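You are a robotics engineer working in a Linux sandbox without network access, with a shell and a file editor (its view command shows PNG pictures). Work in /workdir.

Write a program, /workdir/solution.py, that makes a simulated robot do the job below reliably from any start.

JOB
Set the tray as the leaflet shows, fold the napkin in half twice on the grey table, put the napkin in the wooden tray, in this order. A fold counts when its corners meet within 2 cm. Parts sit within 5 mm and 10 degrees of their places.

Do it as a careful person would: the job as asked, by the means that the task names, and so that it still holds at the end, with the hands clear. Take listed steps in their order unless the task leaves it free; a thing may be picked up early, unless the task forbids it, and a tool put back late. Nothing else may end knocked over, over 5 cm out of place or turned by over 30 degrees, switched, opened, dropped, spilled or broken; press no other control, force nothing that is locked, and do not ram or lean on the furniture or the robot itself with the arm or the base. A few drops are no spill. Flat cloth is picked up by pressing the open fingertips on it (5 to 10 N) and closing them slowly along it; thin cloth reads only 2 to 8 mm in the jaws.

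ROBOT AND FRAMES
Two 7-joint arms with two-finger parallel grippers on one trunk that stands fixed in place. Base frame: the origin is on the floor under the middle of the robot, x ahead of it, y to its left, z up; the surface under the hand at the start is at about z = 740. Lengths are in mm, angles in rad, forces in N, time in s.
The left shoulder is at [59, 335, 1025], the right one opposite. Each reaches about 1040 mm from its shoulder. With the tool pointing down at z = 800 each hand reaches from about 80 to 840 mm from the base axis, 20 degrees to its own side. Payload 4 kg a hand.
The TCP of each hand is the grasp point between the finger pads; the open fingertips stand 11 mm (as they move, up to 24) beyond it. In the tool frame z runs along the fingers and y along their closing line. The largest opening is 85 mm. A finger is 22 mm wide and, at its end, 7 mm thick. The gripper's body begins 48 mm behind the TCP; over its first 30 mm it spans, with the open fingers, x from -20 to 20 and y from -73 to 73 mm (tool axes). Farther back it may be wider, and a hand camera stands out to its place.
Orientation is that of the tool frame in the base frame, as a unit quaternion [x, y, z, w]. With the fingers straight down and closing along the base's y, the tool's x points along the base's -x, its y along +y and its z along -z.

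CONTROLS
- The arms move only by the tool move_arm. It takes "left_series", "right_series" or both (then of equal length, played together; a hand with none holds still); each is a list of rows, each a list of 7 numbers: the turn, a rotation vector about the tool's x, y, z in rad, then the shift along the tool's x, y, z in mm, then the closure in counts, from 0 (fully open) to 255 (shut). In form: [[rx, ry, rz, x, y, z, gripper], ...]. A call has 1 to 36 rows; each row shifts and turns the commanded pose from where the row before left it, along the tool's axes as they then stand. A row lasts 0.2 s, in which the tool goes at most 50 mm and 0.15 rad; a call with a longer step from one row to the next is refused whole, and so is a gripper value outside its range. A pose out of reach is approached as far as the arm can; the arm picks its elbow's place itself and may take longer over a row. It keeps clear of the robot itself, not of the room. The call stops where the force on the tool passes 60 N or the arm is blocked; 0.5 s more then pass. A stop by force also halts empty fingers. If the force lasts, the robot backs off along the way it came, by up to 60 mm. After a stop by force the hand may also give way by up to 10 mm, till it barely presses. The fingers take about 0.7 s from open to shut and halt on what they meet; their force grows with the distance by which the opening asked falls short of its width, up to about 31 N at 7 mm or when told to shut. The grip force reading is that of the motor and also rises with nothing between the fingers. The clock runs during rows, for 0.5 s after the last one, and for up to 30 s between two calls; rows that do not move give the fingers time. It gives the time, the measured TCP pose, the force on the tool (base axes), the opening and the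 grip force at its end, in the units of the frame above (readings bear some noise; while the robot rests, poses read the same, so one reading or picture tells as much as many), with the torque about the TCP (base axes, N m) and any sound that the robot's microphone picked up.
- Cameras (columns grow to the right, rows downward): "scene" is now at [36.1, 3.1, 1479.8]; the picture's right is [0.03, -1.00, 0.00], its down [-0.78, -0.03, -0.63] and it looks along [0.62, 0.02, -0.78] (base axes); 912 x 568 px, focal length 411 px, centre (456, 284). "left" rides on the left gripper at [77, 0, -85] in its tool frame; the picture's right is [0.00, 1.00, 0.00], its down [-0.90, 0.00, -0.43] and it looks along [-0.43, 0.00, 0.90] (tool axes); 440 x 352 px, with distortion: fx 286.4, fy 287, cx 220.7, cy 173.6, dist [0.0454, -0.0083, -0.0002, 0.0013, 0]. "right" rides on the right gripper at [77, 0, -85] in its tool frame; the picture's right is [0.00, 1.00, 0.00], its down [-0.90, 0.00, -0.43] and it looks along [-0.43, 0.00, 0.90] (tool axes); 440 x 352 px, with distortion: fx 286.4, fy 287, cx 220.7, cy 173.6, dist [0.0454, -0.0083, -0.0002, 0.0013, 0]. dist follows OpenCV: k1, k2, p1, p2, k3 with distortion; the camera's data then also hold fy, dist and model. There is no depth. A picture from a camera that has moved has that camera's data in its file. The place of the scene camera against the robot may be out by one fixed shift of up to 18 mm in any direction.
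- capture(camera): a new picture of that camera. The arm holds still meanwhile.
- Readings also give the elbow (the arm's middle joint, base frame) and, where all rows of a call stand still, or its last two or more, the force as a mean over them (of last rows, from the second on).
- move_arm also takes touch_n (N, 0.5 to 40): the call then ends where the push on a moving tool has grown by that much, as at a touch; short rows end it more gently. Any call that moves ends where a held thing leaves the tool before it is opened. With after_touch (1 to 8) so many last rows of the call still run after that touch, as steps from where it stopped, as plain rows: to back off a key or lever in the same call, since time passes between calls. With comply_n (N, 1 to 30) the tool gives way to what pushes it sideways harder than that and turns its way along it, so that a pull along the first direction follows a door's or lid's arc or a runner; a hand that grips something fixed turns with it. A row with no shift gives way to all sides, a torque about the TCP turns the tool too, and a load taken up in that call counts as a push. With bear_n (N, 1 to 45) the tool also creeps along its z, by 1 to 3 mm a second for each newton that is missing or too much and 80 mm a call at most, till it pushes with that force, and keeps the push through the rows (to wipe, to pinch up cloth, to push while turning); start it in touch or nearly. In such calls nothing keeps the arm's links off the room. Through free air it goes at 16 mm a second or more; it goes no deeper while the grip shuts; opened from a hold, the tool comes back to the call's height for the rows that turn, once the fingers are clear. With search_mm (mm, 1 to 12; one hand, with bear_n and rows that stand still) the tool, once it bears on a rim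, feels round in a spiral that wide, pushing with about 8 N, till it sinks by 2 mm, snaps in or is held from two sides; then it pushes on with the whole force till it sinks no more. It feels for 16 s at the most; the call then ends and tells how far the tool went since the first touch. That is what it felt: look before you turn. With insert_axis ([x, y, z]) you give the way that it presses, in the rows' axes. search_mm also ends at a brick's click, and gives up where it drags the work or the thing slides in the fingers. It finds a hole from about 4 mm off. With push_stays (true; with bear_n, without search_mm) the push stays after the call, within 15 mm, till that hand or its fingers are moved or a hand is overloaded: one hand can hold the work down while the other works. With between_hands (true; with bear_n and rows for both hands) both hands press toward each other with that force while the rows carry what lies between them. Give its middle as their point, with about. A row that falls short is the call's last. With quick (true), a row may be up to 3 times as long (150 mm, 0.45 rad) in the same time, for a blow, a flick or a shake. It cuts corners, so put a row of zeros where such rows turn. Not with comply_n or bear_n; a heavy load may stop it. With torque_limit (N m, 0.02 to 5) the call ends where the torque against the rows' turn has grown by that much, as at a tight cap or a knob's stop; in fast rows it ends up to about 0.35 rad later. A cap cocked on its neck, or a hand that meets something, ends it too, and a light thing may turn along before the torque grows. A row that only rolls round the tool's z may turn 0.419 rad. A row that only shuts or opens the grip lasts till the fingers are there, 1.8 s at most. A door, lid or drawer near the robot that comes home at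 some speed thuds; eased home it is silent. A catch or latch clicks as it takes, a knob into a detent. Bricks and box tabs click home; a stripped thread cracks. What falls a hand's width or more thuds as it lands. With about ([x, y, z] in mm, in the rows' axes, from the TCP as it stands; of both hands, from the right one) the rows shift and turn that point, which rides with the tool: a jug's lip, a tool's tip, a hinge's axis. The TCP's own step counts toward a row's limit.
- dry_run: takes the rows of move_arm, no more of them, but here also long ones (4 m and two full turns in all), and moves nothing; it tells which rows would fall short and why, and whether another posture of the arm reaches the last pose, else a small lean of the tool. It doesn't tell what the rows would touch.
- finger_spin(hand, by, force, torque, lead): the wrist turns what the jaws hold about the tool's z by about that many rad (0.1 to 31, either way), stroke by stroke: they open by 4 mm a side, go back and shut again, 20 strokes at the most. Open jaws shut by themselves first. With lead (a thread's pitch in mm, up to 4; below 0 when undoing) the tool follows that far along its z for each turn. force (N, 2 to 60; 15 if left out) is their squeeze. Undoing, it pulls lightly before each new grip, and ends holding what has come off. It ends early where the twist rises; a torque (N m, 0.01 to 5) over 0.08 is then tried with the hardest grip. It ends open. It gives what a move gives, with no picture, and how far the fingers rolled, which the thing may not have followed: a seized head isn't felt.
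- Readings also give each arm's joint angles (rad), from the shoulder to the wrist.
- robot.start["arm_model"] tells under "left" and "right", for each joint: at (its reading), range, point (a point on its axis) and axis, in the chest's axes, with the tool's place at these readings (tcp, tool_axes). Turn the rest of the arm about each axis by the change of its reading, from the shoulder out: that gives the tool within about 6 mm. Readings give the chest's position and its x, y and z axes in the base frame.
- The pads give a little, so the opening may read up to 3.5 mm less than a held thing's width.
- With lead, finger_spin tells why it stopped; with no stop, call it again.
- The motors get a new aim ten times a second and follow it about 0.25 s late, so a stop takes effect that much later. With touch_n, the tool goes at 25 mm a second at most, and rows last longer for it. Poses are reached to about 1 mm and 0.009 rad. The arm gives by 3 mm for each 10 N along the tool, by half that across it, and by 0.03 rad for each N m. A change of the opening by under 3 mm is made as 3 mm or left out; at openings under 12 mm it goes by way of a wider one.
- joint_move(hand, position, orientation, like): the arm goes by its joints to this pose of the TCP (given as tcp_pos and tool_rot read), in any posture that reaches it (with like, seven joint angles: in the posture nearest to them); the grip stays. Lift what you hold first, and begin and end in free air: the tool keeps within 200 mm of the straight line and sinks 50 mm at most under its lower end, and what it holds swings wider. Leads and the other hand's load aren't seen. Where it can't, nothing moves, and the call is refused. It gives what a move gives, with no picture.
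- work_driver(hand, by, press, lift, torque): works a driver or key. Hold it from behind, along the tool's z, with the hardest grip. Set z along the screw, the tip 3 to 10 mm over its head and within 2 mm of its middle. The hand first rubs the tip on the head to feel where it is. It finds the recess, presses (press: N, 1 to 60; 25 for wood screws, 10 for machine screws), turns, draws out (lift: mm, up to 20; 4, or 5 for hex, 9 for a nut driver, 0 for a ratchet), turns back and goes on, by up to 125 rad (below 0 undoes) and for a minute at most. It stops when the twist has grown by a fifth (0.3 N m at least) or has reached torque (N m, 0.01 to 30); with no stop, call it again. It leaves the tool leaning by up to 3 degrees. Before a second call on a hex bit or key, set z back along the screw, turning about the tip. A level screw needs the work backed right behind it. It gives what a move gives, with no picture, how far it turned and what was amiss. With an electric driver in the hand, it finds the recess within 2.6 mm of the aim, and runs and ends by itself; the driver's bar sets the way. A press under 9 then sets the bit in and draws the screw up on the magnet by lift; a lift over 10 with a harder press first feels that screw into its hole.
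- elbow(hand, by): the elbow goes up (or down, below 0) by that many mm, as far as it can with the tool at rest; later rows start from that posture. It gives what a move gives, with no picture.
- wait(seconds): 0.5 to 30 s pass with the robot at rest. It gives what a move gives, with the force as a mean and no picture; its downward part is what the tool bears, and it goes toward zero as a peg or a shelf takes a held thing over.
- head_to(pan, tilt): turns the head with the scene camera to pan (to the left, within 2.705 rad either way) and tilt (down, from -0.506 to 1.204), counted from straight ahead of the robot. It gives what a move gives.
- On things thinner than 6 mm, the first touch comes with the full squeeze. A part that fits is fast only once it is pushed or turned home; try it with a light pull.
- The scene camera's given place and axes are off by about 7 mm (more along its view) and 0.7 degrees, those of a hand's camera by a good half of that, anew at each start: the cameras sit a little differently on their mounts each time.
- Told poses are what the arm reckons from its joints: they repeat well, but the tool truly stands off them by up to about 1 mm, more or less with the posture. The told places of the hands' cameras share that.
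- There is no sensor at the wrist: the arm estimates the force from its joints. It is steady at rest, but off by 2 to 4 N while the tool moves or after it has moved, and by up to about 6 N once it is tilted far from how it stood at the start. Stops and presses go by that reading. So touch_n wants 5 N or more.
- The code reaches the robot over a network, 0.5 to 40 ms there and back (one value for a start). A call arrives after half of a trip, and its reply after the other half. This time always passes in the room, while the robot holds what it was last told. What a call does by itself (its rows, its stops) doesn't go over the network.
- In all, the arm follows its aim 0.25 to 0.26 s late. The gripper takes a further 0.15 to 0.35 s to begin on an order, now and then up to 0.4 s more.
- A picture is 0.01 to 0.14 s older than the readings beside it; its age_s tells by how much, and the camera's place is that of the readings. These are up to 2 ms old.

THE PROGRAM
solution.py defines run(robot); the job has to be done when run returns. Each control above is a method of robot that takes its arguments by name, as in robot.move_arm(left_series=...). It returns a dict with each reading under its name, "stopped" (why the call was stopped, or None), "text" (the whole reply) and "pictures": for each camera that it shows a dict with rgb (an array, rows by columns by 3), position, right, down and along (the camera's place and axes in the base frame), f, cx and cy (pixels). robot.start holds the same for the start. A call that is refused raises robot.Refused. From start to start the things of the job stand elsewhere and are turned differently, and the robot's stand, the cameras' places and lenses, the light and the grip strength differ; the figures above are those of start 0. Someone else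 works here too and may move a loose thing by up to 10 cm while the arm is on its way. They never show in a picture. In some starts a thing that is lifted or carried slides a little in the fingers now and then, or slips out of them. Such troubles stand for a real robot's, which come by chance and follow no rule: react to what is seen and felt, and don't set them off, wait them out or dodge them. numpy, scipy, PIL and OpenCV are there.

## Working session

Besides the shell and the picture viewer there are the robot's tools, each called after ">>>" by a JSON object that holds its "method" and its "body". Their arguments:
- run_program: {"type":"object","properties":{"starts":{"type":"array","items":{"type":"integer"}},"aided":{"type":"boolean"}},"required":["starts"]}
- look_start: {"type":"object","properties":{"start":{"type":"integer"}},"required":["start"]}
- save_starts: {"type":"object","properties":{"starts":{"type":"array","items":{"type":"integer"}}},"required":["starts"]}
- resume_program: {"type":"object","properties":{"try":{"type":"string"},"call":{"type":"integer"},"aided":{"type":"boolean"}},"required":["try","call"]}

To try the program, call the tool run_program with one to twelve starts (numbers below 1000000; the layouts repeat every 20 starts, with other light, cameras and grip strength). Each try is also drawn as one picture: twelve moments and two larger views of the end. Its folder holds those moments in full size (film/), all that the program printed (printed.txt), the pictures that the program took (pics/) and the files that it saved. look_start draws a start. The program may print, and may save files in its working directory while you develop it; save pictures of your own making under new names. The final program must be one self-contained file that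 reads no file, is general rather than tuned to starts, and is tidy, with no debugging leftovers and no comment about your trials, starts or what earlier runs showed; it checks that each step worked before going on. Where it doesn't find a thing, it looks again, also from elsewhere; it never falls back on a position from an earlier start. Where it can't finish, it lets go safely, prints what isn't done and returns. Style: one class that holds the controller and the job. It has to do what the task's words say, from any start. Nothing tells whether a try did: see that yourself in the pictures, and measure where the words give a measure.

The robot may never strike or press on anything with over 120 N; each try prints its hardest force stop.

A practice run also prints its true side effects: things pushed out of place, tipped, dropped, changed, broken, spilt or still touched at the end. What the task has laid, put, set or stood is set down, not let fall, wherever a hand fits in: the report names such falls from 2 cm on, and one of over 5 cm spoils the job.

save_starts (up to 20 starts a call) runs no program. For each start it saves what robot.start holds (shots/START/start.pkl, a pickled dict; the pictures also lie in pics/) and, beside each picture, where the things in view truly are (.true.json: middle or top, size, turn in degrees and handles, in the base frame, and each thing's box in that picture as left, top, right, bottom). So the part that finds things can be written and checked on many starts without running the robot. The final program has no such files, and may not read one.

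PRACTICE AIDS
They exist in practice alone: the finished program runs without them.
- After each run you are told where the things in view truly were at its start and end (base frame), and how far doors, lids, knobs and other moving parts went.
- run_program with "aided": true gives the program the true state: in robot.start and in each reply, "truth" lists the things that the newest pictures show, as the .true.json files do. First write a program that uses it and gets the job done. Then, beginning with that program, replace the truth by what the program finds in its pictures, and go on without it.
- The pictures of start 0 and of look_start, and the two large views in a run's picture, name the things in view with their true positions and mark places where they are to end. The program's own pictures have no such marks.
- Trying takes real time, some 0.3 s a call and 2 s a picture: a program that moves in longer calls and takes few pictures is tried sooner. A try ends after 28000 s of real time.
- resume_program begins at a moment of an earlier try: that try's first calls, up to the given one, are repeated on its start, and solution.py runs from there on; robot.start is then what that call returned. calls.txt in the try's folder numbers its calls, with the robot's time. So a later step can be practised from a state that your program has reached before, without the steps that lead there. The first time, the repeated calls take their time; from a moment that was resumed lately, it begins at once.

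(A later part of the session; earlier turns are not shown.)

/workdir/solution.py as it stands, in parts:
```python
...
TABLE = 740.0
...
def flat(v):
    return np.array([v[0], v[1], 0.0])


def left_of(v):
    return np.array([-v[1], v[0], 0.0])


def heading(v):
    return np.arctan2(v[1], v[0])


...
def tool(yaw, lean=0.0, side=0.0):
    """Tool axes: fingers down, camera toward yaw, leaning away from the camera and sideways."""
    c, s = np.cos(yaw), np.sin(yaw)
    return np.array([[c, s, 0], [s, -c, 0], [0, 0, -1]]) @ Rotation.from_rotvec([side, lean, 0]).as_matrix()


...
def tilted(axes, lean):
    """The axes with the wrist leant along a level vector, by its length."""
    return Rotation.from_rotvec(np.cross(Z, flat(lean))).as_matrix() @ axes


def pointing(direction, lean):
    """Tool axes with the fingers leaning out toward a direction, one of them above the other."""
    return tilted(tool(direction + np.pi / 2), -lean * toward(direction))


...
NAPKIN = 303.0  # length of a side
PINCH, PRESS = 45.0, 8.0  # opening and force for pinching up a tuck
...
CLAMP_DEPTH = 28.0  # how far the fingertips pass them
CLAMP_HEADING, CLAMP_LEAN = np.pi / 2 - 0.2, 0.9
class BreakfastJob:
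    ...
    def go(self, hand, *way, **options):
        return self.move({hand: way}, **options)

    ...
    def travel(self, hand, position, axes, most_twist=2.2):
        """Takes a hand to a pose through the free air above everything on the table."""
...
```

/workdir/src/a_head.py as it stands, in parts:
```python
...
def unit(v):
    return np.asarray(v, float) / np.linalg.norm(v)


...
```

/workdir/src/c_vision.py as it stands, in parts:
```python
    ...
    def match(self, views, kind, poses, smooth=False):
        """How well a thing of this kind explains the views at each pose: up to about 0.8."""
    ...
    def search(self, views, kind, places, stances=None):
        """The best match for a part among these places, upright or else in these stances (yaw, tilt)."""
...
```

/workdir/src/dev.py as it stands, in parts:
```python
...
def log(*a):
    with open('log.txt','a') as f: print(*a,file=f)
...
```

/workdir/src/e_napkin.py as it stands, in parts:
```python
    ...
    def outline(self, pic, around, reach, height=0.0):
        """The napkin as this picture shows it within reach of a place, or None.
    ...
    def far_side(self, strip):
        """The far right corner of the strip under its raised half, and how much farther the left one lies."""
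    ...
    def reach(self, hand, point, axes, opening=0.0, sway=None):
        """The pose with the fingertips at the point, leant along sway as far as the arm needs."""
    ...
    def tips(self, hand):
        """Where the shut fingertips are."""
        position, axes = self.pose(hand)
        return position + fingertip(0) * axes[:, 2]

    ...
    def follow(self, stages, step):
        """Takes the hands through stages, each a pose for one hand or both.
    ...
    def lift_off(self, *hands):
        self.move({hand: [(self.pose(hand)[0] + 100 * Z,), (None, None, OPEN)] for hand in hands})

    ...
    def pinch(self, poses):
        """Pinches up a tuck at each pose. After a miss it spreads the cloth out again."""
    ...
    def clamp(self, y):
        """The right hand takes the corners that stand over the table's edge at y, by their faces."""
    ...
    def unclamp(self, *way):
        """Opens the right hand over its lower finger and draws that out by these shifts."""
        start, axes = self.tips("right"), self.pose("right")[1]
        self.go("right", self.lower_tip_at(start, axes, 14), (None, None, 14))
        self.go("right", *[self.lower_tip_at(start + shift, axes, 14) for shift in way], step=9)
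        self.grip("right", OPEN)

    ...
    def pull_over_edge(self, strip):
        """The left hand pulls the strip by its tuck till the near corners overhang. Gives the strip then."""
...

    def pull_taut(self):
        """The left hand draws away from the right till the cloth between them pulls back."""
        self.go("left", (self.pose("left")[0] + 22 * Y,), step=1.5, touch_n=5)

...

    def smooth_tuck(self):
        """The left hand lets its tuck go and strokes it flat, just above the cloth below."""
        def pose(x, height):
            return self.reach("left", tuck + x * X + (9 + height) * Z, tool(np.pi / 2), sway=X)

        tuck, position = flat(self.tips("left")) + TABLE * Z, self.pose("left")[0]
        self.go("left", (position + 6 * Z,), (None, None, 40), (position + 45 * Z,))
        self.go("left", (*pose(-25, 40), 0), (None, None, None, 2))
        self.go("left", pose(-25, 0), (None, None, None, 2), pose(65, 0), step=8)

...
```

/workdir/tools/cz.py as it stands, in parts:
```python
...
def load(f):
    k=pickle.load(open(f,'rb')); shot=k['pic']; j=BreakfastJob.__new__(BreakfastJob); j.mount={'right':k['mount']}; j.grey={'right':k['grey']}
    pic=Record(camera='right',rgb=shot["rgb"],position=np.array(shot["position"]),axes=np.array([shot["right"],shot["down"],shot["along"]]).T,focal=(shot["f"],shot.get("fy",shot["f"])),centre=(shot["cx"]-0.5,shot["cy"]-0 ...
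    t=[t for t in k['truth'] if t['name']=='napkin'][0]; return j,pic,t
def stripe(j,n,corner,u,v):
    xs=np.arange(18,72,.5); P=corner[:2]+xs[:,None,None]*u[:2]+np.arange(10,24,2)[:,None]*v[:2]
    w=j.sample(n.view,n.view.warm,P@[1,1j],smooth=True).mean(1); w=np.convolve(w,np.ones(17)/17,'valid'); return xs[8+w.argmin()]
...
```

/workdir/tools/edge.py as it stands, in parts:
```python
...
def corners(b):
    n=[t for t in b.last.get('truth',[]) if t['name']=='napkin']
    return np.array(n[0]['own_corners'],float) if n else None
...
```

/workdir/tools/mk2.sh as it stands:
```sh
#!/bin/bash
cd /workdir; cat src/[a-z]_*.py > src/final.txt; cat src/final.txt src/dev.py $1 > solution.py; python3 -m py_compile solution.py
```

>>> {"method": "run_program", "body": {"starts": [229,249,253,273,265,285,226,266,230,250,256,276], "aided": true}}

```text
start 229: the program ran to its end; ended at 348 s after 146 calls; force stops 0; side effects: none; picture: runs/083_start229/film.png
truly, at the start (base frame, mm): breakfast tray middle [732.0, -154.0, 751.0], turned -92.0 degrees; egg cup middle [449.0, -113.0, 758.0], turned -99.0 degrees; boiled egg middle [538.0, 18.0, 772.0], turned 93.0 degrees; egg cup middle [558.0, -134.0, 758.0], turned 99.0 degrees; boiled egg middle [543.0, -56.0, 772.0], turned 93.0 degrees; egg spoon middle [519.0, -205.0, 748.0], turned -99.0 degrees; egg spoon middle [494.0, -260.0, 748.0], turned -90.0 degrees; salt pot middle [466.0, -349.0, 768.0], turned -73.0 degrees; pepper pot middle [473.0, -405.0, 768.0], turned -174.0 degrees; mustard pot middle [570.0, -339.0, 757.0], turned -60.0 degrees; mustard lid middle [474.0, 97.0, 754.0], turned -102.0 degrees; napkin middle [697.0, 264.0, 740.0], its own corners [[605.0, 465.0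, 741.0], [501.0, 181.0, 741.0], [784.0, 71.0, 741.0], [888.0, 355.0, 741.0]], 100% lying open; grey table top [747.0, 34.0, 740.0], turned 90.0 degrees; wooden tray top [735.0, -74.0, 748.0], turned -92.0 degrees; pulp holder middle [540.0, -19.0, 749.0], turned 93.0 degrees
truly, at the end (base frame, mm): breakfast tray middle [732.0, -154.0, 751.0], turned -92.0 degrees; egg cup middle [449.0, -113.0, 758.0], turned -99.0 degrees; boiled egg middle [731.0, -217.0, 780.0], turned 57.0 degrees; egg cup middle [558.0, -134.0, 758.0], turned 99.0 degrees; boiled egg middle [543.0, -56.0, 772.0], turned 93.0 degrees; egg spoon middle [519.0, -205.0, 748.0], turned -99.0 degrees; mustard lid middle [729.0, -289.0, 772.0], turned -148.0 degrees; napkin middle [728.0, -70.0, 751.0], its own corners [[666.0, 11.0, 751.0], [667.0, 10.0, 750.0], [671.0, 9.0, 749.0], [676.0, 8.0, 749.0]], 27% lying open; grey table top [747.0, 34.0, 740.0], turned 90.0 degrees

start 249: the program ran to its end; ended at 382 s after 162 calls; force stops 0; side effects: none; picture: runs/083_start249/film.png
truly, at the start (base frame, mm): breakfast tray middle [732.0, -153.0, 751.0], turned -92.0 degrees; egg cup middle [449.0, -112.0, 758.0], turned -99.0 degrees; boiled egg middle [538.0, 18.0, 772.0], turned 94.0 degrees; egg cup middle [558.0, -134.0, 758.0], turned 99.0 degrees; boiled egg middle [543.0, -56.0, 772.0], turned 94.0 degrees; egg spoon middle [519.0, -205.0, 748.0], turned -99.0 degrees; egg spoon middle [494.0, -260.0, 748.0], turned -90.0 degrees; salt pot middle [466.0, -349.0, 768.0], turned -73.0 degrees; pepper pot middle [473.0, -405.0, 768.0], turned -174.0 degrees; mustard pot middle [570.0, -339.0, 757.0], turned -60.0 degrees; mustard lid middle [474.0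, 97.0, 754.0], turned -102.0 degrees; napkin middle [697.0, 264.0, 740.0], its own corners [[605.0, 465.0, 741.0], [501.0, 181.0, 741.0], [784.0, 72.0, 741.0], [887.0, 356.0, 741.0]], 100% lying open; grey table top [747.0, 34.0, 740.0], turned 90.0 degrees; wooden tray top [735.0, -73.0, 748.0], turned -92.0 degrees; pulp holder middle [541.0, -19.0, 749.0], turned 94.0 degrees
truly, at the end (base frame, mm): breakfast tray middle [732.0, -153.0, 751.0], turned -92.0 degrees; boiled egg middle [734.0, -215.0, 780.0], turned 57.0 degrees; boiled egg middle [543.0, -56.0, 772.0], turned 94.0 degrees; mustard lid middle [730.0, -289.0, 772.0], turned -147.0 degrees; napkin middle [731.0, -66.0, 752.0], its own corners [[671.0, 9.0, 751.0], [669.0, 9.0, 751.0], [668.0, 14.0, 750.0], [671.0, 13.0, 749.0]], 27% lying open; wooden tray top [735.0, -73.0, 748.0], turned -92.0 degrees

start 253: the program ran to its end; ended at 318 s after 133 calls; force stops 0; side effects: none; picture: runs/083_start253/film.png
truly, at the start (base frame, mm): breakfast tray middle [659.0, -137.0, 751.0], turned -92.0 degrees; egg cup middle [403.0, -153.0, 758.0], turned 93.0 degrees; boiled egg middle [409.0, 40.0, 772.0], turned 85.0 degrees; egg cup middle [490.0, -140.0, 758.0], turned 89.0 degrees; boiled egg middle [403.0, -33.0, 772.0], turned 85.0 degrees; egg spoon middle [460.0, -214.0, 748.0], turned -100.0 degrees; egg spoon middle [458.0, -293.0, 748.0], turned -97.0 degrees; salt pot middle [453.0, -369.0, 768.0], turned -73.0 degrees; pepper pot middle [386.0, -405.0, 768.0], turned -19.0 degrees; mustard pot middle [603.0, -385.0, 757.0], turned -42.0 degrees; mustard lid middle [401.0, 203.0, 754.0], turned -108.0 degrees; napkin middle [605.0, 246.0, 740.0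], its own corners [[455.0, 410.0, 741.0], [442.0, 108.0, 741.0], [745.0, 89.0, 741.0], [758.0, 391.0, 741.0]], 100% lying open; grey table top [697.0, 34.0, 740.0], turned 90.0 degrees; wooden tray top [661.0, -57.0, 748.0], turned -92.0 degrees; pulp holder middle [406.0, 3.0, 749.0], turned 85.0 degrees
truly, at the end (base frame, mm): breakfast tray middle [659.0, -137.0, 751.0], turned -92.0 degrees; boiled egg middle [658.0, -200.0, 780.0], turned 38.0 degrees; boiled egg middle [403.0, -33.0, 772.0], turned 85.0 degrees; mustard lid middle [658.0, -271.0, 772.0], turned -166.0 degrees; napkin middle [657.0, -58.0, 751.0], its own corners [[594.0, 18.0, 751.0], [595.0, 16.0, 750.0], [591.0, 21.0, 749.0], [592.0, 23.0, 749.0]], 28% lying open; wooden tray top [661.0, -57.0, 748.0], turned -92.0 degrees

start 273: the program ran to its end; ended at 391 s after 162 calls; force stops 0; side effects: none; picture: runs/083_start273/film.png
truly, at the start (base frame, mm): breakfast tray middle [659.0, -137.0, 751.0], turned -92.0 degrees; egg cup middle [403.0, -153.0, 758.0], turned 93.0 degrees; boiled egg middle [409.0, 40.0, 772.0], turned 85.0 degrees; egg cup middle [490.0, -140.0, 758.0], turned 89.0 degrees; boiled egg middle [403.0, -33.0, 772.0], turned 85.0 degrees; egg spoon middle [460.0, -214.0, 748.0], turned -100.0 degrees; egg spoon middle [458.0, -293.0, 748.0], turned -97.0 degrees; salt pot middle [453.0, -369.0, 768.0], turned -73.0 degrees; pepper pot middle [386.0, -405.0, 768.0], turned -19.0 degrees; mustard pot middle [603.0, -385.0, 757.0], turned -42.0 degrees; mustard lid middle [401.0, 203.0, 754.0], turned -108.0 degrees; napkin middle [605.0, 246.0, 740.0], its own corners [[455.0, 410.0, 741.0], [442.0, 108.0, 741.0], [745.0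, 89.0, 741.0], [758.0, 391.0, 741.0]], 100% lying open; grey table top [697.0, 34.0, 740.0], turned 90.0 degrees; wooden tray top [661.0, -57.0, 748.0], turned -92.0 degrees; pulp holder middle [406.0, 3.0, 749.0], turned 85.0 degrees
truly, at the end (base frame, mm): breakfast tray middle [659.0, -137.0, 751.0], turned -92.0 degrees; boiled egg middle [660.0, -200.0, 780.0], turned 38.0 degrees; boiled egg middle [403.0, -33.0, 772.0], turned 85.0 degrees; mustard lid middle [656.0, -273.0, 772.0], turned -165.0 degrees; napkin middle [660.0, -55.0, 751.0], its own corners [[600.0, 25.0, 751.0], [602.0, 23.0, 751.0], [592.0, 22.0, 749.0], [597.0, 23.0, 749.0]], 27% lying open; grey table top [697.0, 34.0, 740.0], turned 90.0 degrees; wooden tray top [661.0, -57.0, 748.0], turned -92.0 degrees

start 265: the program ran to its end; ended at 410 s after 177 calls; force stops 0; side effects: none; picture: runs/083_start265/film.png
truly, at the start (base frame, mm): breakfast tray middle [644.0, -90.0, 751.0], turned 87.0 degrees; egg cup middle [410.0, -52.0, 758.0], turned 84.0 degrees; boiled egg middle [449.0, 97.0, 772.0], turned 69.0 degrees; egg cup middle [481.0, -53.0, 758.0], turned 90.0 degrees; boiled egg middle [412.0, 276.0, 768.0], turned -155.0 degrees; egg spoon middle [445.0, -116.0, 748.0], turned -92.0 degrees; egg spoon middle [436.0, -166.0, 748.0], turned -96.0 degrees; salt pot middle [449.0, -222.0, 768.0], turned 5.0 degrees; pepper pot middle [387.0, -270.0, 768.0], turned -178.0 degrees; mustard pot middle [452.0, -294.0, 757.0], turned -106.0 degrees; mustard lid middle [411.0, 201.0, 754.0], turned -10.0 degrees; napkin middle [635.0, 379.0, 740.0], its own corners [[460.0, 516.0, 741.0], [497.0, 216.0, 741.0], [799.0, 247.0, 741.0],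 [763.0, 547.0, 741.0]], 100% lying open; grey table top [697.0, 134.0, 740.0], turned 90.0 degrees; wooden tray top [640.0, -170.0, 748.0], turned 87.0 degrees; pulp holder middle [436.0, 63.0, 749.0], turned 69.0 degrees
truly, at the end (base frame, mm): breakfast tray middle [644.0, -90.0, 751.0], turned 87.0 degrees; egg cup middle [410.0, -52.0, 758.0], turned 84.0 degrees; boiled egg middle [720.0, -31.0, 780.0], turned 21.0 degrees; egg cup middle [481.0, -53.0, 758.0], turned 90.0 degrees; boiled egg middle [647.0, -28.0, 780.0], turned 144.0 degrees; egg spoon middle [445.0, -116.0, 748.0], turned -92.0 degrees; mustard lid middle [651.0, 44.0, 772.0], turned -67.0 degrees; napkin middle [633.0, -167.0, 752.0], its own corners [[577.0, -88.0, 751.0], [577.0, -90.0, 750.0], [575.0, -82.0, 749.0], [580.0, -80.0, 749.0]], 28% lying open; grey table top [697.0, 134.0, 740.0], turned 90.0 degrees; wooden tray top [640.0, -170.0, 748.0], turned 87.0 degrees

start 285: the program ran to its end; ended at 427 s after 179 calls; force stops 0; side effects: none; picture: runs/083_start285/film.png
truly, at the start (base frame, mm): breakfast tray middle [644.0, -90.0, 751.0], turned 87.0 degrees; egg cup middle [410.0, -52.0, 758.0], turned 84.0 degrees; boiled egg middle [449.0, 97.0, 772.0], turned 69.0 degrees; egg cup middle [481.0, -54.0, 758.0], turned 90.0 degrees; boiled egg middle [412.0, 276.0, 768.0], turned -155.0 degrees; egg spoon middle [445.0, -116.0, 748.0], turned -92.0 degrees; egg spoon middle [436.0, -166.0, 748.0], turned -96.0 degrees; salt pot middle [449.0, -222.0, 768.0], turned 5.0 degrees; pepper pot middle [387.0, -270.0, 768.0], turned -178.0 degrees; mustard pot middle [452.0, -294.0, 757.0], turned -106.0 degrees; mustard lid middle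 [411.0, 200.0, 754.0], turned -10.0 degrees; napkin middle [635.0, 379.0, 740.0], its own corners [[461.0, 516.0, 741.0], [497.0, 216.0, 741.0], [799.0, 247.0, 741.0], [763.0, 547.0, 741.0]], 100% lying open; grey table top [697.0, 134.0, 740.0], turned 90.0 degrees; wooden tray top [640.0, -170.0, 748.0], turned 87.0 degrees; pulp holder middle [436.0, 62.0, 749.0], turned 69.0 degrees
truly, at the end (base frame, mm): breakfast tray middle [644.0, -90.0, 751.0], turned 87.0 degrees; boiled egg middle [718.0, -32.0, 780.0], turned 19.0 degrees; boiled egg middle [646.0, -27.0, 780.0], turned 140.0 degrees; mustard lid middle [652.0, 44.0, 772.0], turned -67.0 degrees; napkin middle [640.0, -166.0, 751.0], its own corners [[576.0, -89.0, 751.0], [579.0, -90.0, 750.0], [572.0, -89.0, 749.0], [575.0, -88.0, 749.0]], 27% lying open; grey table top [697.0, 134.0, 740.0], turned 90.0 degrees

start 226: the program ran to its end; ended at 346 s after 150 calls; force stops 0; side effects: none; picture: runs/083_start226/film.png
truly, at the start (base frame, mm): breakfast tray middle [580.0, -93.0, 751.0], turned 93.0 degrees; egg cup middle [398.0, -15.0, 758.0], turned 114.0 degrees; boiled egg middle [313.0, 108.0, 772.0], turned 85.0 degrees; egg cup middle [374.0, -98.0, 758.0], turned 99.0 degrees; boiled egg middle [306.0, 34.0, 772.0], turned 85.0 degrees; egg spoon middle [320.0, -165.0, 748.0], turned -84.0 degrees; egg spoon middle [323.0, -381.0, 748.0], turned 171.0 degrees; salt pot middle [334.0, -277.0, 768.0], turned -170.0 degrees; pepper pot middle [419.0, -210.0, 768.0], turned -90.0 degrees; mustard pot middle [393.0, -312.0, 757.0], turned 60.0 degrees; mustard lid middle [308.0, 180.0, 754.0], turned -77.0 degrees; napkin middle [512.0, 347.0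, 740.0], its own corners [[354.0, 503.0, 741.0], [357.0, 200.0, 741.0], [660.0, 198.0, 741.0], [657.0, 500.0, 741.0]], 100% lying open; grey table top [597.0, 84.0, 740.0], turned 90.0 degrees; wooden tray top [584.0, -173.0, 748.0], turned 93.0 degrees; pulp holder middle [309.0, 71.0, 749.0], turned 85.0 degrees; breakfast leaflet middle [827.0, -97.0, 873.0], turned -92.0 degrees
truly, at the end (base frame, mm): breakfast tray middle [580.0, -93.0, 751.0], turned 93.0 degrees; egg cup middle [398.0, -15.0, 758.0], turned 114.0 degrees; napkin middle [581.0, -169.0, 751.0], its own corners [[509.0, -94.0, 751.0], [511.0, -96.0, 750.0], [511.0, -99.0, 749.0], [515.0, -99.0, 749.0]], 27% lying open; grey table top [597.0, 84.0, 740.0], turned 90.0 degrees

start 266: the program ran to its end; ended at 380 s after 167 calls; force stops 0; side effects: none; picture: runs/083_start266/film.png
truly, at the start (base frame, mm): breakfast tray middle [580.0, -93.0, 751.0], turned 93.0 degrees; egg cup middle [398.0, -15.0, 758.0], turned 114.0 degrees; boiled egg middle [313.0, 108.0, 772.0], turned 85.0 degrees; egg cup middle [374.0, -98.0, 758.0], turned 99.0 degrees; boiled egg middle [306.0, 34.0, 772.0], turned 85.0 degrees; egg spoon middle [320.0, -165.0, 748.0], turned -84.0 degrees; egg spoon middle [323.0, -381.0, 748.0], turned 171.0 degrees; salt pot middle [334.0, -277.0, 768.0], turned -170.0 degrees; pepper pot middle [419.0, -210.0, 768.0], turned -90.0 degrees; mustard pot middle [393.0, -312.0, 757.0], turned 60.0 degrees; mustard lid middle [308.0, 180.0, 754.0], turned -77.0 degrees; napkin middle [512.0, 347.0, 740.0], its own corners [[354.0, 503.0, 741.0], [357.0, 200.0, 741.0], [660.0, 198.0, 741.0], [657.0, 500.0, 741.0]], 100% lying open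; grey table top [597.0, 84.0, 740.0], turned 90.0 degrees; wooden tray top [584.0, -173.0, 748.0], turned 93.0 degrees; pulp holder middle [309.0, 71.0, 749.0], turned 85.0 degrees; breakfast leaflet middle [827.0, -97.0, 873.0], turned -92.0 degrees
truly, at the end (base frame, mm): breakfast tray middle [580.0, -93.0, 751.0], turned 93.0 degrees; egg cup middle [398.0, -15.0, 758.0], turned 114.0 degrees; napkin middle [582.0, -169.0, 751.0], its own corners [[521.0, -95.0, 751.0], [512.0, -100.0, 750.0], [511.0, -96.0, 749.0], [513.0, -95.0, 749.0]], 28% lying open; grey table top [597.0, 84.0, 740.0], turned 90.0 degrees

start 230: the program ran to its end; ended at 316 s after 134 calls; force stops 0; side effects: none; picture: runs/083_start230/film.png
truly, at the start (base frame, mm): breakfast tray middle [565.0, -252.0, 751.0], turned -87.0 degrees; egg cup middle [305.0, -129.0, 758.0], turned 85.0 degrees; boiled egg middle [323.0, 38.0, 772.0], turned 117.0 degrees; egg cup middle [389.0, -147.0, 758.0], turned 82.0 degrees; boiled egg middle [357.0, -28.0, 772.0], turned 117.0 degrees; egg spoon middle [323.0, -211.0, 748.0], turned -97.0 degrees; egg spoon middle [324.0, -263.0, 748.0], turned -89.0 degrees; salt pot middle [266.0, -346.0, 768.0], turned 148.0 degrees; pepper pot middle [339.0, -336.0, 768.0], turned -153.0 degrees; mustard pot middle [394.0, -398.0, 757.0], turned 138.0 degrees; mustard lid middle [491.0, 25.0, 754.0], turned -176.0 degrees; napkin middle [532.0, 280.0, 740.0], its own corners [[361.0, 422.0, 741.0], [390.0, 121.0, 741.0], [693.0, 144.0, 741.0], [664.0, 445.0, 741.0]], 100% lying open; grey table top [597.0, 34.0, 740.0], turned 90.0 degrees; wooden tray top [561.0, -172.0, 748.0], turned -87.0 degrees; pulp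 holder middle [340.0, 5.0, 749.0], turned 117.0 degrees; breakfast leaflet middle [830.0, -83.0, 873.0], turned -91.0 degrees
truly, at the end (base frame, mm): breakfast tray middle [565.0, -252.0, 751.0], turned -87.0 degrees; mustard lid middle [574.0, -387.0, 772.0], turned 136.0 degrees; napkin middle [557.0, -167.0, 751.0], its own corners [[492.0, -91.0, 751.0], [485.0, -93.0, 750.0], [485.0, -99.0, 749.0], [489.0, -98.0, 749.0]], 26% lying open; grey table top [597.0, 34.0, 740.0], turned 90.0 degrees

start 250: the program ran to its end; ended at 399 s after 173 calls; force stops 0; side effects: none; picture: runs/083_start250/film.png
truly, at the start (base frame, mm): breakfast tray middle [565.0, -252.0, 751.0], turned -87.0 degrees; egg cup middle [305.0, -129.0, 758.0], turned 85.0 degrees; boiled egg middle [323.0, 37.0, 772.0], turned 117.0 degrees; egg cup middle [389.0, -147.0, 758.0], turned 82.0 degrees; boiled egg middle [357.0, -28.0, 772.0], turned 117.0 degrees; egg spoon middle [323.0, -211.0, 748.0], turned -97.0 degrees; egg spoon middle [323.0, -263.0, 748.0], turned -89.0 degrees; salt pot middle [266.0, -346.0, 768.0], turned 148.0 degrees; pepper pot middle [339.0, -336.0, 768.0], turned -153.0 degrees; mustard pot middle [394.0, -398.0, 757.0], turned 138.0 degrees; mustard lid middle [491.0, 25.0, 754.0], turned -176.0 degrees; napkin middle [532.0, 280.0, 740.0], its own corners [[361.0, 422.0, 741.0], [390.0, 121.0, 741.0], [693.0, 143.0, 741.0], [664.0, 444.0, 741.0]], 100% lying open; grey table top [597.0, 33.0, 740.0], turned 90.0 degrees; wooden tray top [561.0, -172.0, 748.0], turned -87.0 degrees; pulp holder middle [340.0, 5.0, 749.0], turned 117.0 degrees; breakfast leaflet middle [830.0, -84.0, 873.0], turned -91.0 degrees
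truly, at the end (base frame, mm): breakfast tray middle [565.0, -252.0, 751.0], turned -87.0 degrees; egg cup middle [305.0, -129.0, 758.0], turned 85.0 degrees; boiled egg middle [571.0, -314.0, 780.0], turned 63.0 degrees; egg cup middle [389.0, -147.0, 758.0], turned 82.0 degrees; boiled egg middle [357.0, -28.0, 772.0], turned 117.0 degrees; mustard lid middle [574.0, -388.0, 772.0], turned 143.0 degrees; napkin middle [557.0, -172.0, 752.0], its own corners [[494.0, -99.0, 752.0], [496.0, -100.0, 751.0], [485.0, -98.0, 749.0], [489.0, -96.0, 749.0]], 28% lying open; grey table top [597.0, 33.0, 740.0], turned 90.0 degrees; wooden tray top [561.0, -172.0, 748.0], turned -87.0 degrees

start 256: the program ran to its end; ended at 320 s after 137 calls; force stops 0; side effects: none; picture: runs/083_start256/film.png
truly, at the start (base frame, mm): breakfast tray middle [698.0, -54.0, 751.0], turned -91.0 degrees; egg cup middle [444.0, -41.0, 758.0], turned 100.0 degrees; boiled egg middle [459.0, 116.0, 772.0], turned 84.0 degrees; egg cup middle [537.0, -56.0, 758.0], turned 96.0 degrees; boiled egg middle [451.0, 43.0, 772.0], turned 84.0 degrees; egg spoon middle [468.0, -117.0, 748.0], turned -97.0 degrees; egg spoon middle [495.0, -165.0, 748.0], turned -88.0 degrees; salt pot middle [444.0, -211.0, 768.0], turned -84.0 degrees; pepper pot middle [501.0, -278.0, 768.0], turned 13.0 degrees; mustard pot middle [599.0, -297.0, 757.0], turned -131.0 degrees; mustard lid middle [449.0, 274.0, 754.0], turned 3.0 degrees; napkin middle [682.0, 334.0, 740.0], its own corners [[546.0, 509.0, 741.0], [508.0, 209.0, 741.0], [809.0, 166.0, 741.0], [847.0, 466.0, 741.0]], 100% lying open; grey table top [747.0, 134.0, 740.0], turned 90.0 degrees; wooden tray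 top [699.0, 26.0, 748.0], turned -91.0 degrees; pulp holder middle [455.0, 79.0, 749.0], turned 84.0 degrees; breakfast leaflet middle [932.0, 9.0, 873.0], turned -89.0 degrees
truly, at the end (base frame, mm): breakfast tray middle [698.0, -54.0, 751.0], turned -91.0 degrees; egg cup middle [444.0, -41.0, 758.0], turned 100.0 degrees; boiled egg middle [700.0, -116.0, 780.0], turned 36.0 degrees; egg cup middle [537.0, -56.0, 758.0], turned 96.0 degrees; boiled egg middle [451.0, 43.0, 772.0], turned 84.0 degrees; mustard lid middle [694.0, -190.0, 772.0], turned -46.0 degrees; napkin middle [698.0, 33.0, 751.0], its own corners [[636.0, 107.0, 751.0], [639.0, 111.0, 750.0], [629.0, 109.0, 749.0], [636.0, 109.0, 749.0]], 27% lying open; grey table top [747.0, 134.0, 740.0], turned 90.0 degrees

start 276: the program ran to its end; ended at 409 s after 176 calls; force stops 0; side effects: none; picture: runs/083_start276/film.png
truly, at the start (base frame, mm): breakfast tray middle [698.0, -54.0, 751.0], turned -91.0 degrees; egg cup middle [444.0, -41.0, 758.0], turned 100.0 degrees; boiled egg middle [459.0, 116.0, 772.0], turned 84.0 degrees; egg cup middle [537.0, -56.0, 758.0], turned 96.0 degrees; boiled egg middle [451.0, 43.0, 772.0], turned 84.0 degrees; egg spoon middle [468.0, -117.0, 748.0], turned -97.0 degrees; egg spoon middle [495.0, -165.0, 748.0], turned -88.0 degrees; salt pot middle [444.0, -211.0, 768.0], turned -84.0 degrees; pepper pot middle [501.0, -278.0, 768.0], turned 13.0 degrees; mustard pot middle [599.0, -297.0, 757.0], turned -131.0 degrees; mustard lid middle [449.0, 274.0, 754.0], turned 3.0 degrees; napkin middle [682.0, 334.0, 740.0], its own corners [[546.0, 509.0, 741.0], [508.0, 209.0, 741.0], [809.0, 166.0, 741.0],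 [847.0, 466.0, 741.0]], 100% lying open; grey table top [747.0, 134.0, 740.0], turned 90.0 degrees; wooden tray top [699.0, 26.0, 748.0], turned -91.0 degrees; pulp holder middle [455.0, 79.0, 749.0], turned 84.0 degrees
truly, at the end (base frame, mm): breakfast tray middle [698.0, -54.0, 751.0], turned -91.0 degrees; boiled egg middle [700.0, -116.0, 780.0], turned 36.0 degrees; mustard lid middle [696.0, -189.0, 772.0], turned -55.0 degrees; napkin middle [697.0, 20.0, 752.0], its own corners [[634.0, 94.0, 751.0], [635.0, 91.0, 750.0], [627.0, 101.0, 749.0], [630.0, 103.0, 749.0]], 28% lying open; wooden tray top [699.0, 26.0, 748.0], turned -91.0 degrees
```

```bash
cd /workdir; cat > tools/cw.py <<'E'
exec(open('/workdir/tools/cz.py').read().split("if __name__")[0])
G={}
for r in sys.argv[1:]:
    for d in sorted(glob.glob('/workdir/runs/%s_*'%r)):
        L=open(d+'/log.txt').read().split('\n'); cl=[i for i,l in enumerate(L) if l.startswith('N clamp True')]; par=''.join(l[4:] for l in L if l.startswith('PAR'))
        odd=[l[:70] for l in L if re.search('CRASH|SHORT|stopped:',l) and 'changed by as' not in l]+open(d+'/printed.txt').read().split('\n')[:1]
        num=lambda l:int(re.match(r'N p(\d+)',l)[1])
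        try:
            M=[l for l in L[:cl[1]] if re.match(r'N p\d.* M\d',l)]; E=[l for l in L[cl[1]:] if re.match(r'N p\d.* M\d',l)]; o=[]
            for l,k,h in((M[0],2,0),(M[-1],3,0),(E[0],0,8)):
                j,pic,t=load(d+'/p%03d.pkl'%num(l)); n=j.outline(pic,np.array(t['centre'],float),320,h); c=n.corners
                u=unit(c[(k+3)%4]-c[k]); v=unit(c[(k+1)%4]-c[k]); K=np.array(t['own_corners'],float); a=(K[0]+K[1]-K[2]-K[3])/2
                o+=[np.linalg.norm(K[:,None]-K,axis=2).max(),a@u,a@v,stripe(j,n,c[k],u,v)-35]
                if k==2: x=[(c[0]-K[2:].mean(0))@u,np.degrees(n.yaw)]
        except Exception as e: print(r,d[-3:],par,'INCOMPLETE',odd); continue
        F=[re.findall(r'-?\d+',l.split('err')[0])[1:] for l in L if l.startswith('K far')]; F=np.array(F,float); dF=(F[-1]-F[0]) if len(F) else np.zeros(3)
        G.setdefault(par,[]).append((o+x,'%s %s '%(r,d[-3:])+' | '.join('M%2d a%3d,%3d c%3d'%tuple(np.round(o[i:i+4])) for i in(0,4,8))+' Lb%d yaw%d'%tuple(x)+' sl%d d%s '%(F[0][2] if len(F) else 0,dF.astype(int))+' '.join(odd)))
for p,R in G.items():
    print('==',p); [print(t) for _,t in R]; A=np.array([o for o,_ in R]); print('mean',*A.mean(0).round().astype(int),' sd',*A.std(0).round(1))
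E
python3 tools/cw.py 082 083
```

```text
== 
082 224 M10 a  5,  4 c  9 | M 9 a  5,  5 c 10 | M 8 a  3, -3 c 20 Lb154 yaw-16 sl5 d[-11  -3  27] 
082 226 M 6 a  1,  1 c  9 | M 6 a  1,  2 c 12 | M 7 a -1, -4 c 16 Lb152 yaw-16 sl11 d[-5 -7 23] 
082 229 M 9 a  1, -2 c -3 | M10 a -6, -3 c  0 | M24 a-19, -6 c -2 Lb133 yaw-1 sl4 d[ 0 -2  5] 
082 230 M 8 a  2,  3 c  2 | M 8 a -1,  4 c  5 | M 6 a -2,  1 c  9 Lb147 yaw-14 sl12 d[-1 -6 16] 
082 253 M15 a  8, -2 c  2 | M 9 a  3, -2 c  3 | M24 a-14, -9 c  7 Lb141 yaw-2 sl1 d[ 0 -1  7] 
082 256 M14 a  4,  6 c -2 | M14 a  2, 10 c  2 | M10 a -1,  7 c  4 Lb145 yaw-18 sl12 d[ 3 -3  9] 
082 260 M10 a  2,  5 c  2 | M 8 a  0,  5 c  6 | M 4 a  0,  1 c 12 Lb148 yaw-12 sl8 d[-2 -4 15] 
082 265 M11 a -2,  0 c -2 | M17 a-10,  0 c -4 | M22 a-18, -3 c -4 Lb131 yaw-8 sl5 d[ 3 -3  4] 
082 266 M15 a  6,  9 c -2 | M16 a  4, 10 c -2 | M30 a  8,  5 c  4 Lb141 yaw0 sl4 d[6 0 0] 
082 270 M13 a  3, -7 c  4 | M10 a -3, -5 c  6 | M15 a -5,-11 c 14 Lb142 yaw-39 sl12 d[-1 -6 15] 
082 276 M11 a  7,  7 c  2 | M12 a  3,  9 c  5 | M 6 a  0,  3 c 10 Lb148 yaw-13 sl11 d[ 4 -4 11] 
082 506 M15 a  9,  7 c  0 | M13 a  4,  7 c  4 | M 6 a  0,  3 c 10 Lb144 yaw-4 sl4 d[7 2 4] 
mean 12 4 3 2 11 0 3 4 14 -4 -1 8 144 -12  sd 2.9 3.2 4.6 3.9 3.3 4.3 5.0 4.4 8.8 8.1 5.3 6.7 6.5 10.3
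== 0.2 6 -24 0
083 226 M 9 a  0,  6 c  0 | M11 a -2,  6 c  4 | M 8 a -3,  4 c  4 Lb144 yaw-9 sl8 d[2 1 1] 
083 229 M10 a -4,  3 c -4 | M16 a -8,  5 c -1 | M11 a -7,  1 c  3 Lb138 yaw-20 sl8 d[ 2 -5 17] 
083 230 M12 a  3,  8 c  3 | M13 a  3,  9 c  6 | M11 a  1,  7 c 15 Lb148 yaw-4 sl2 d[4 1 4]   [125] SHORT ['right(row 4: joint 7 at its end (1 is at the shoulder) 
083 253 M 8 a  4,  1 c 11 | M 8 a  4,  2 c 13 | M 8 a  3, -5 c 20 Lb152 yaw-6 sl-1 d[-4 -3 15] 
083 256 M10 a  4,  4 c 10 | M10 a  4,  4 c 12 | M10 a  5,  1 c 17 Lb153 yaw-9 sl6 d[-4 -1  5] 
083 265 M11 a  6, -3 c 16 | M 9 a  3, -3 c 18 | M10 a  1, -8 c 23 Lb152 yaw-8 sl5 d[-4 -7 17] 
mean 10 2 3 6 11 1 4 8 10 0 0 14 149 -10  sd 1.1 3.1 3.5 6.7 2.5 4.3 3.7 6.4 1.3 4.0 4.9 7.8 5.4 5.0
== 0.4 -4 -26 -1
083 249 M 7 a  3,  0 c 11 | M 6 a  2,  0 c 15 | M 6 a  1, -4 c 18 Lb152 yaw-2 sl1 d[ 1  1 -1] 
083 250 M12 a  9,  2 c 12 | M12 a  8,  3 c 17 | M11 a  8, -2 c 22 Lb153 yaw-18 sl1 d[ 0 -1  4] 
083 266 M10 a  6,  0 c 18 | M11 a  6,  1 c 21 | M10 a  5, -1 c 22 Lb153 yaw-3 sl3 d[1 0 2] 
083 273 M13 a  7,  6 c  8 | M11 a  7,  6 c 14 | M10 a  6,  2 c 16 Lb152 yaw0 sl-3 d[-1  0  2] 
083 276 M12 a  6, -5 c 16 | M12 a  7, -4 c 22 | M13 a  6, -9 c-13 Lb153 yaw-15 sl-3 d[ 0 -2  5] 
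083 285 M10 a  5,  4 c 10 | M 9 a  4,  4 c 12 | M 7 a  4,  0 c 18 Lb152 yaw-1 sl-1 d[-4  0  5] 
mean 11 6 1 13 10 6 2 17 10 5 -2 14 153 -7  sd 1.9 1.7 3.4 3.4 2.3 2.1 3.2 3.6 2.4 2.3 3.4 12.2 0.4 7.2
```

```bash
cd /workdir && grep -B3 -A3 "SHORT" runs/083_start230/log.txt | cut -c1-220; python3 - <<'E'
p='src/e_napkin.py'; s=open(p).read()
i=s.index('    def pull_taut(self):'); j=s.index('    def smooth_tuck(self):')
new='''    def take_near_end(self, strip):
        """Takes the strip's near end taut between the hands. Gives the strip then, or None after a miss."""
        along = unit(strip.corners[3] - strip.corners[0])
        point = strip.corners[0] + (PINCH / 2 + 1) * along + (NAPKIN / 2 - 16) * left_of(along)
        pose = self.reach("left", point + 9 * Z, tool(heading(left_of(along))), PINCH, left_of(along))
        self.travel("left", pose[0] + 150 * Z, pose[1])
        if not self.pinch({"left": pose}):
            return None
        for _ in range(2):
            strip = self.pull_over_edge(strip)
            if self.clamp(strip.corners[0, 1] + 1):
                self.go("left", (self.pose("left")[0] + 22 * Y,), step=1.5, touch_n=5)
                return strip
        raise RuntimeError("the napkin's corners could not be taken")

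    def fold_second(self, strip):
        """Turns the strip's near half over like a page: the left hand holds the crease, the right the corners.

        The hands end as the mirror image of how they began, which leaves no slack in the upper half.
        """
        def stage(point, turn, lead=0.0, slant=0.0):
            direction = CLAMP_HEADING + (np.pi - 2 * CLAMP_HEADING) * turn / np.pi - slant / (NAPKIN / 2)
            right = pointing(direction, CLAMP_LEAN) @ Rotation.from_rotvec(0.86 * turn * Z).as_matrix()
            ahead = 20 * np.cos(turn) - 4 * turn / np.pi + lead + slant * span / (NAPKIN / 2)
            tuck = point + (ahead, span, -20 * np.sin(turn) - 5 * (turn > 3))
            return {"right": self.reach("right", point, right),
                    "left": self.reach("left", tuck, tilted(tool(np.pi / 2), 0.2 * turn / np.pi * X), sway=X)}

        strip = self.take_near_end(strip)
        if not strip:
            return
        start, depth = flat(self.tips("right")) + TABLE * Z, CLAMP_DEPTH + 5
        span, length = self.tips("left")[1] - start[1] - 1, strip.corners[3, 0] - start[0]
        rise = ((0.03, 40, 0.3, 0), (0.2, 100, 0.9, 0), (0.4, 125, 1.5, 0), (0.565, 115, 2.1, 12))
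        self.follow([stage(start + (share * length, 0, height), turn, lead) for share, height, turn, lead in rise], 15)
        fall = ((-87, 75, 2.6), (-52, 35, 2.9))
        self.follow([stage(strip.corners[3] + (x, depth, height), turn, 12) for x, height, turn in fall], 12)
        corner, slant = self.far_side(strip)
        self.follow([stage(corner + (-23, depth, 17), np.pi, slant=slant)], 12)
        self.smooth_tuck()
        inward = unit(flat(self.pose("right")[1][:, 2]))
        self.unclamp(4 * Z - 43 * inward, 70 * Z - 55 * inward)
        self.lift_off("left")

'''
open(p,'w').write(s[:i]+new+s[j:])
E
awk 'length>120' src/[a-z]_*.py; tools/mk2.sh; cp src/final.txt solution.py; cp -r src bak/src_084; python3 -m pyflakes solution.py 2>&1 | head
```

```text
N clamp True 2.9 [ 17 -30  12 -33   5 -33   2 -27]
N unclamp 2.9 [-1.6 -0.8  2.4]
  refused joint_move it found no way there; nothing moved
  [125] SHORT ['right(row 4: joint 7 at its end (1 is at the shoulder); short by 30.0 mm and 0.1']
N p17 f2 [ 308 -168] -0.04 [156 155 152 158]  M10 AB2,6
real 725 clock 306.2 calls 128
python3.13: No module named pyflakes
```

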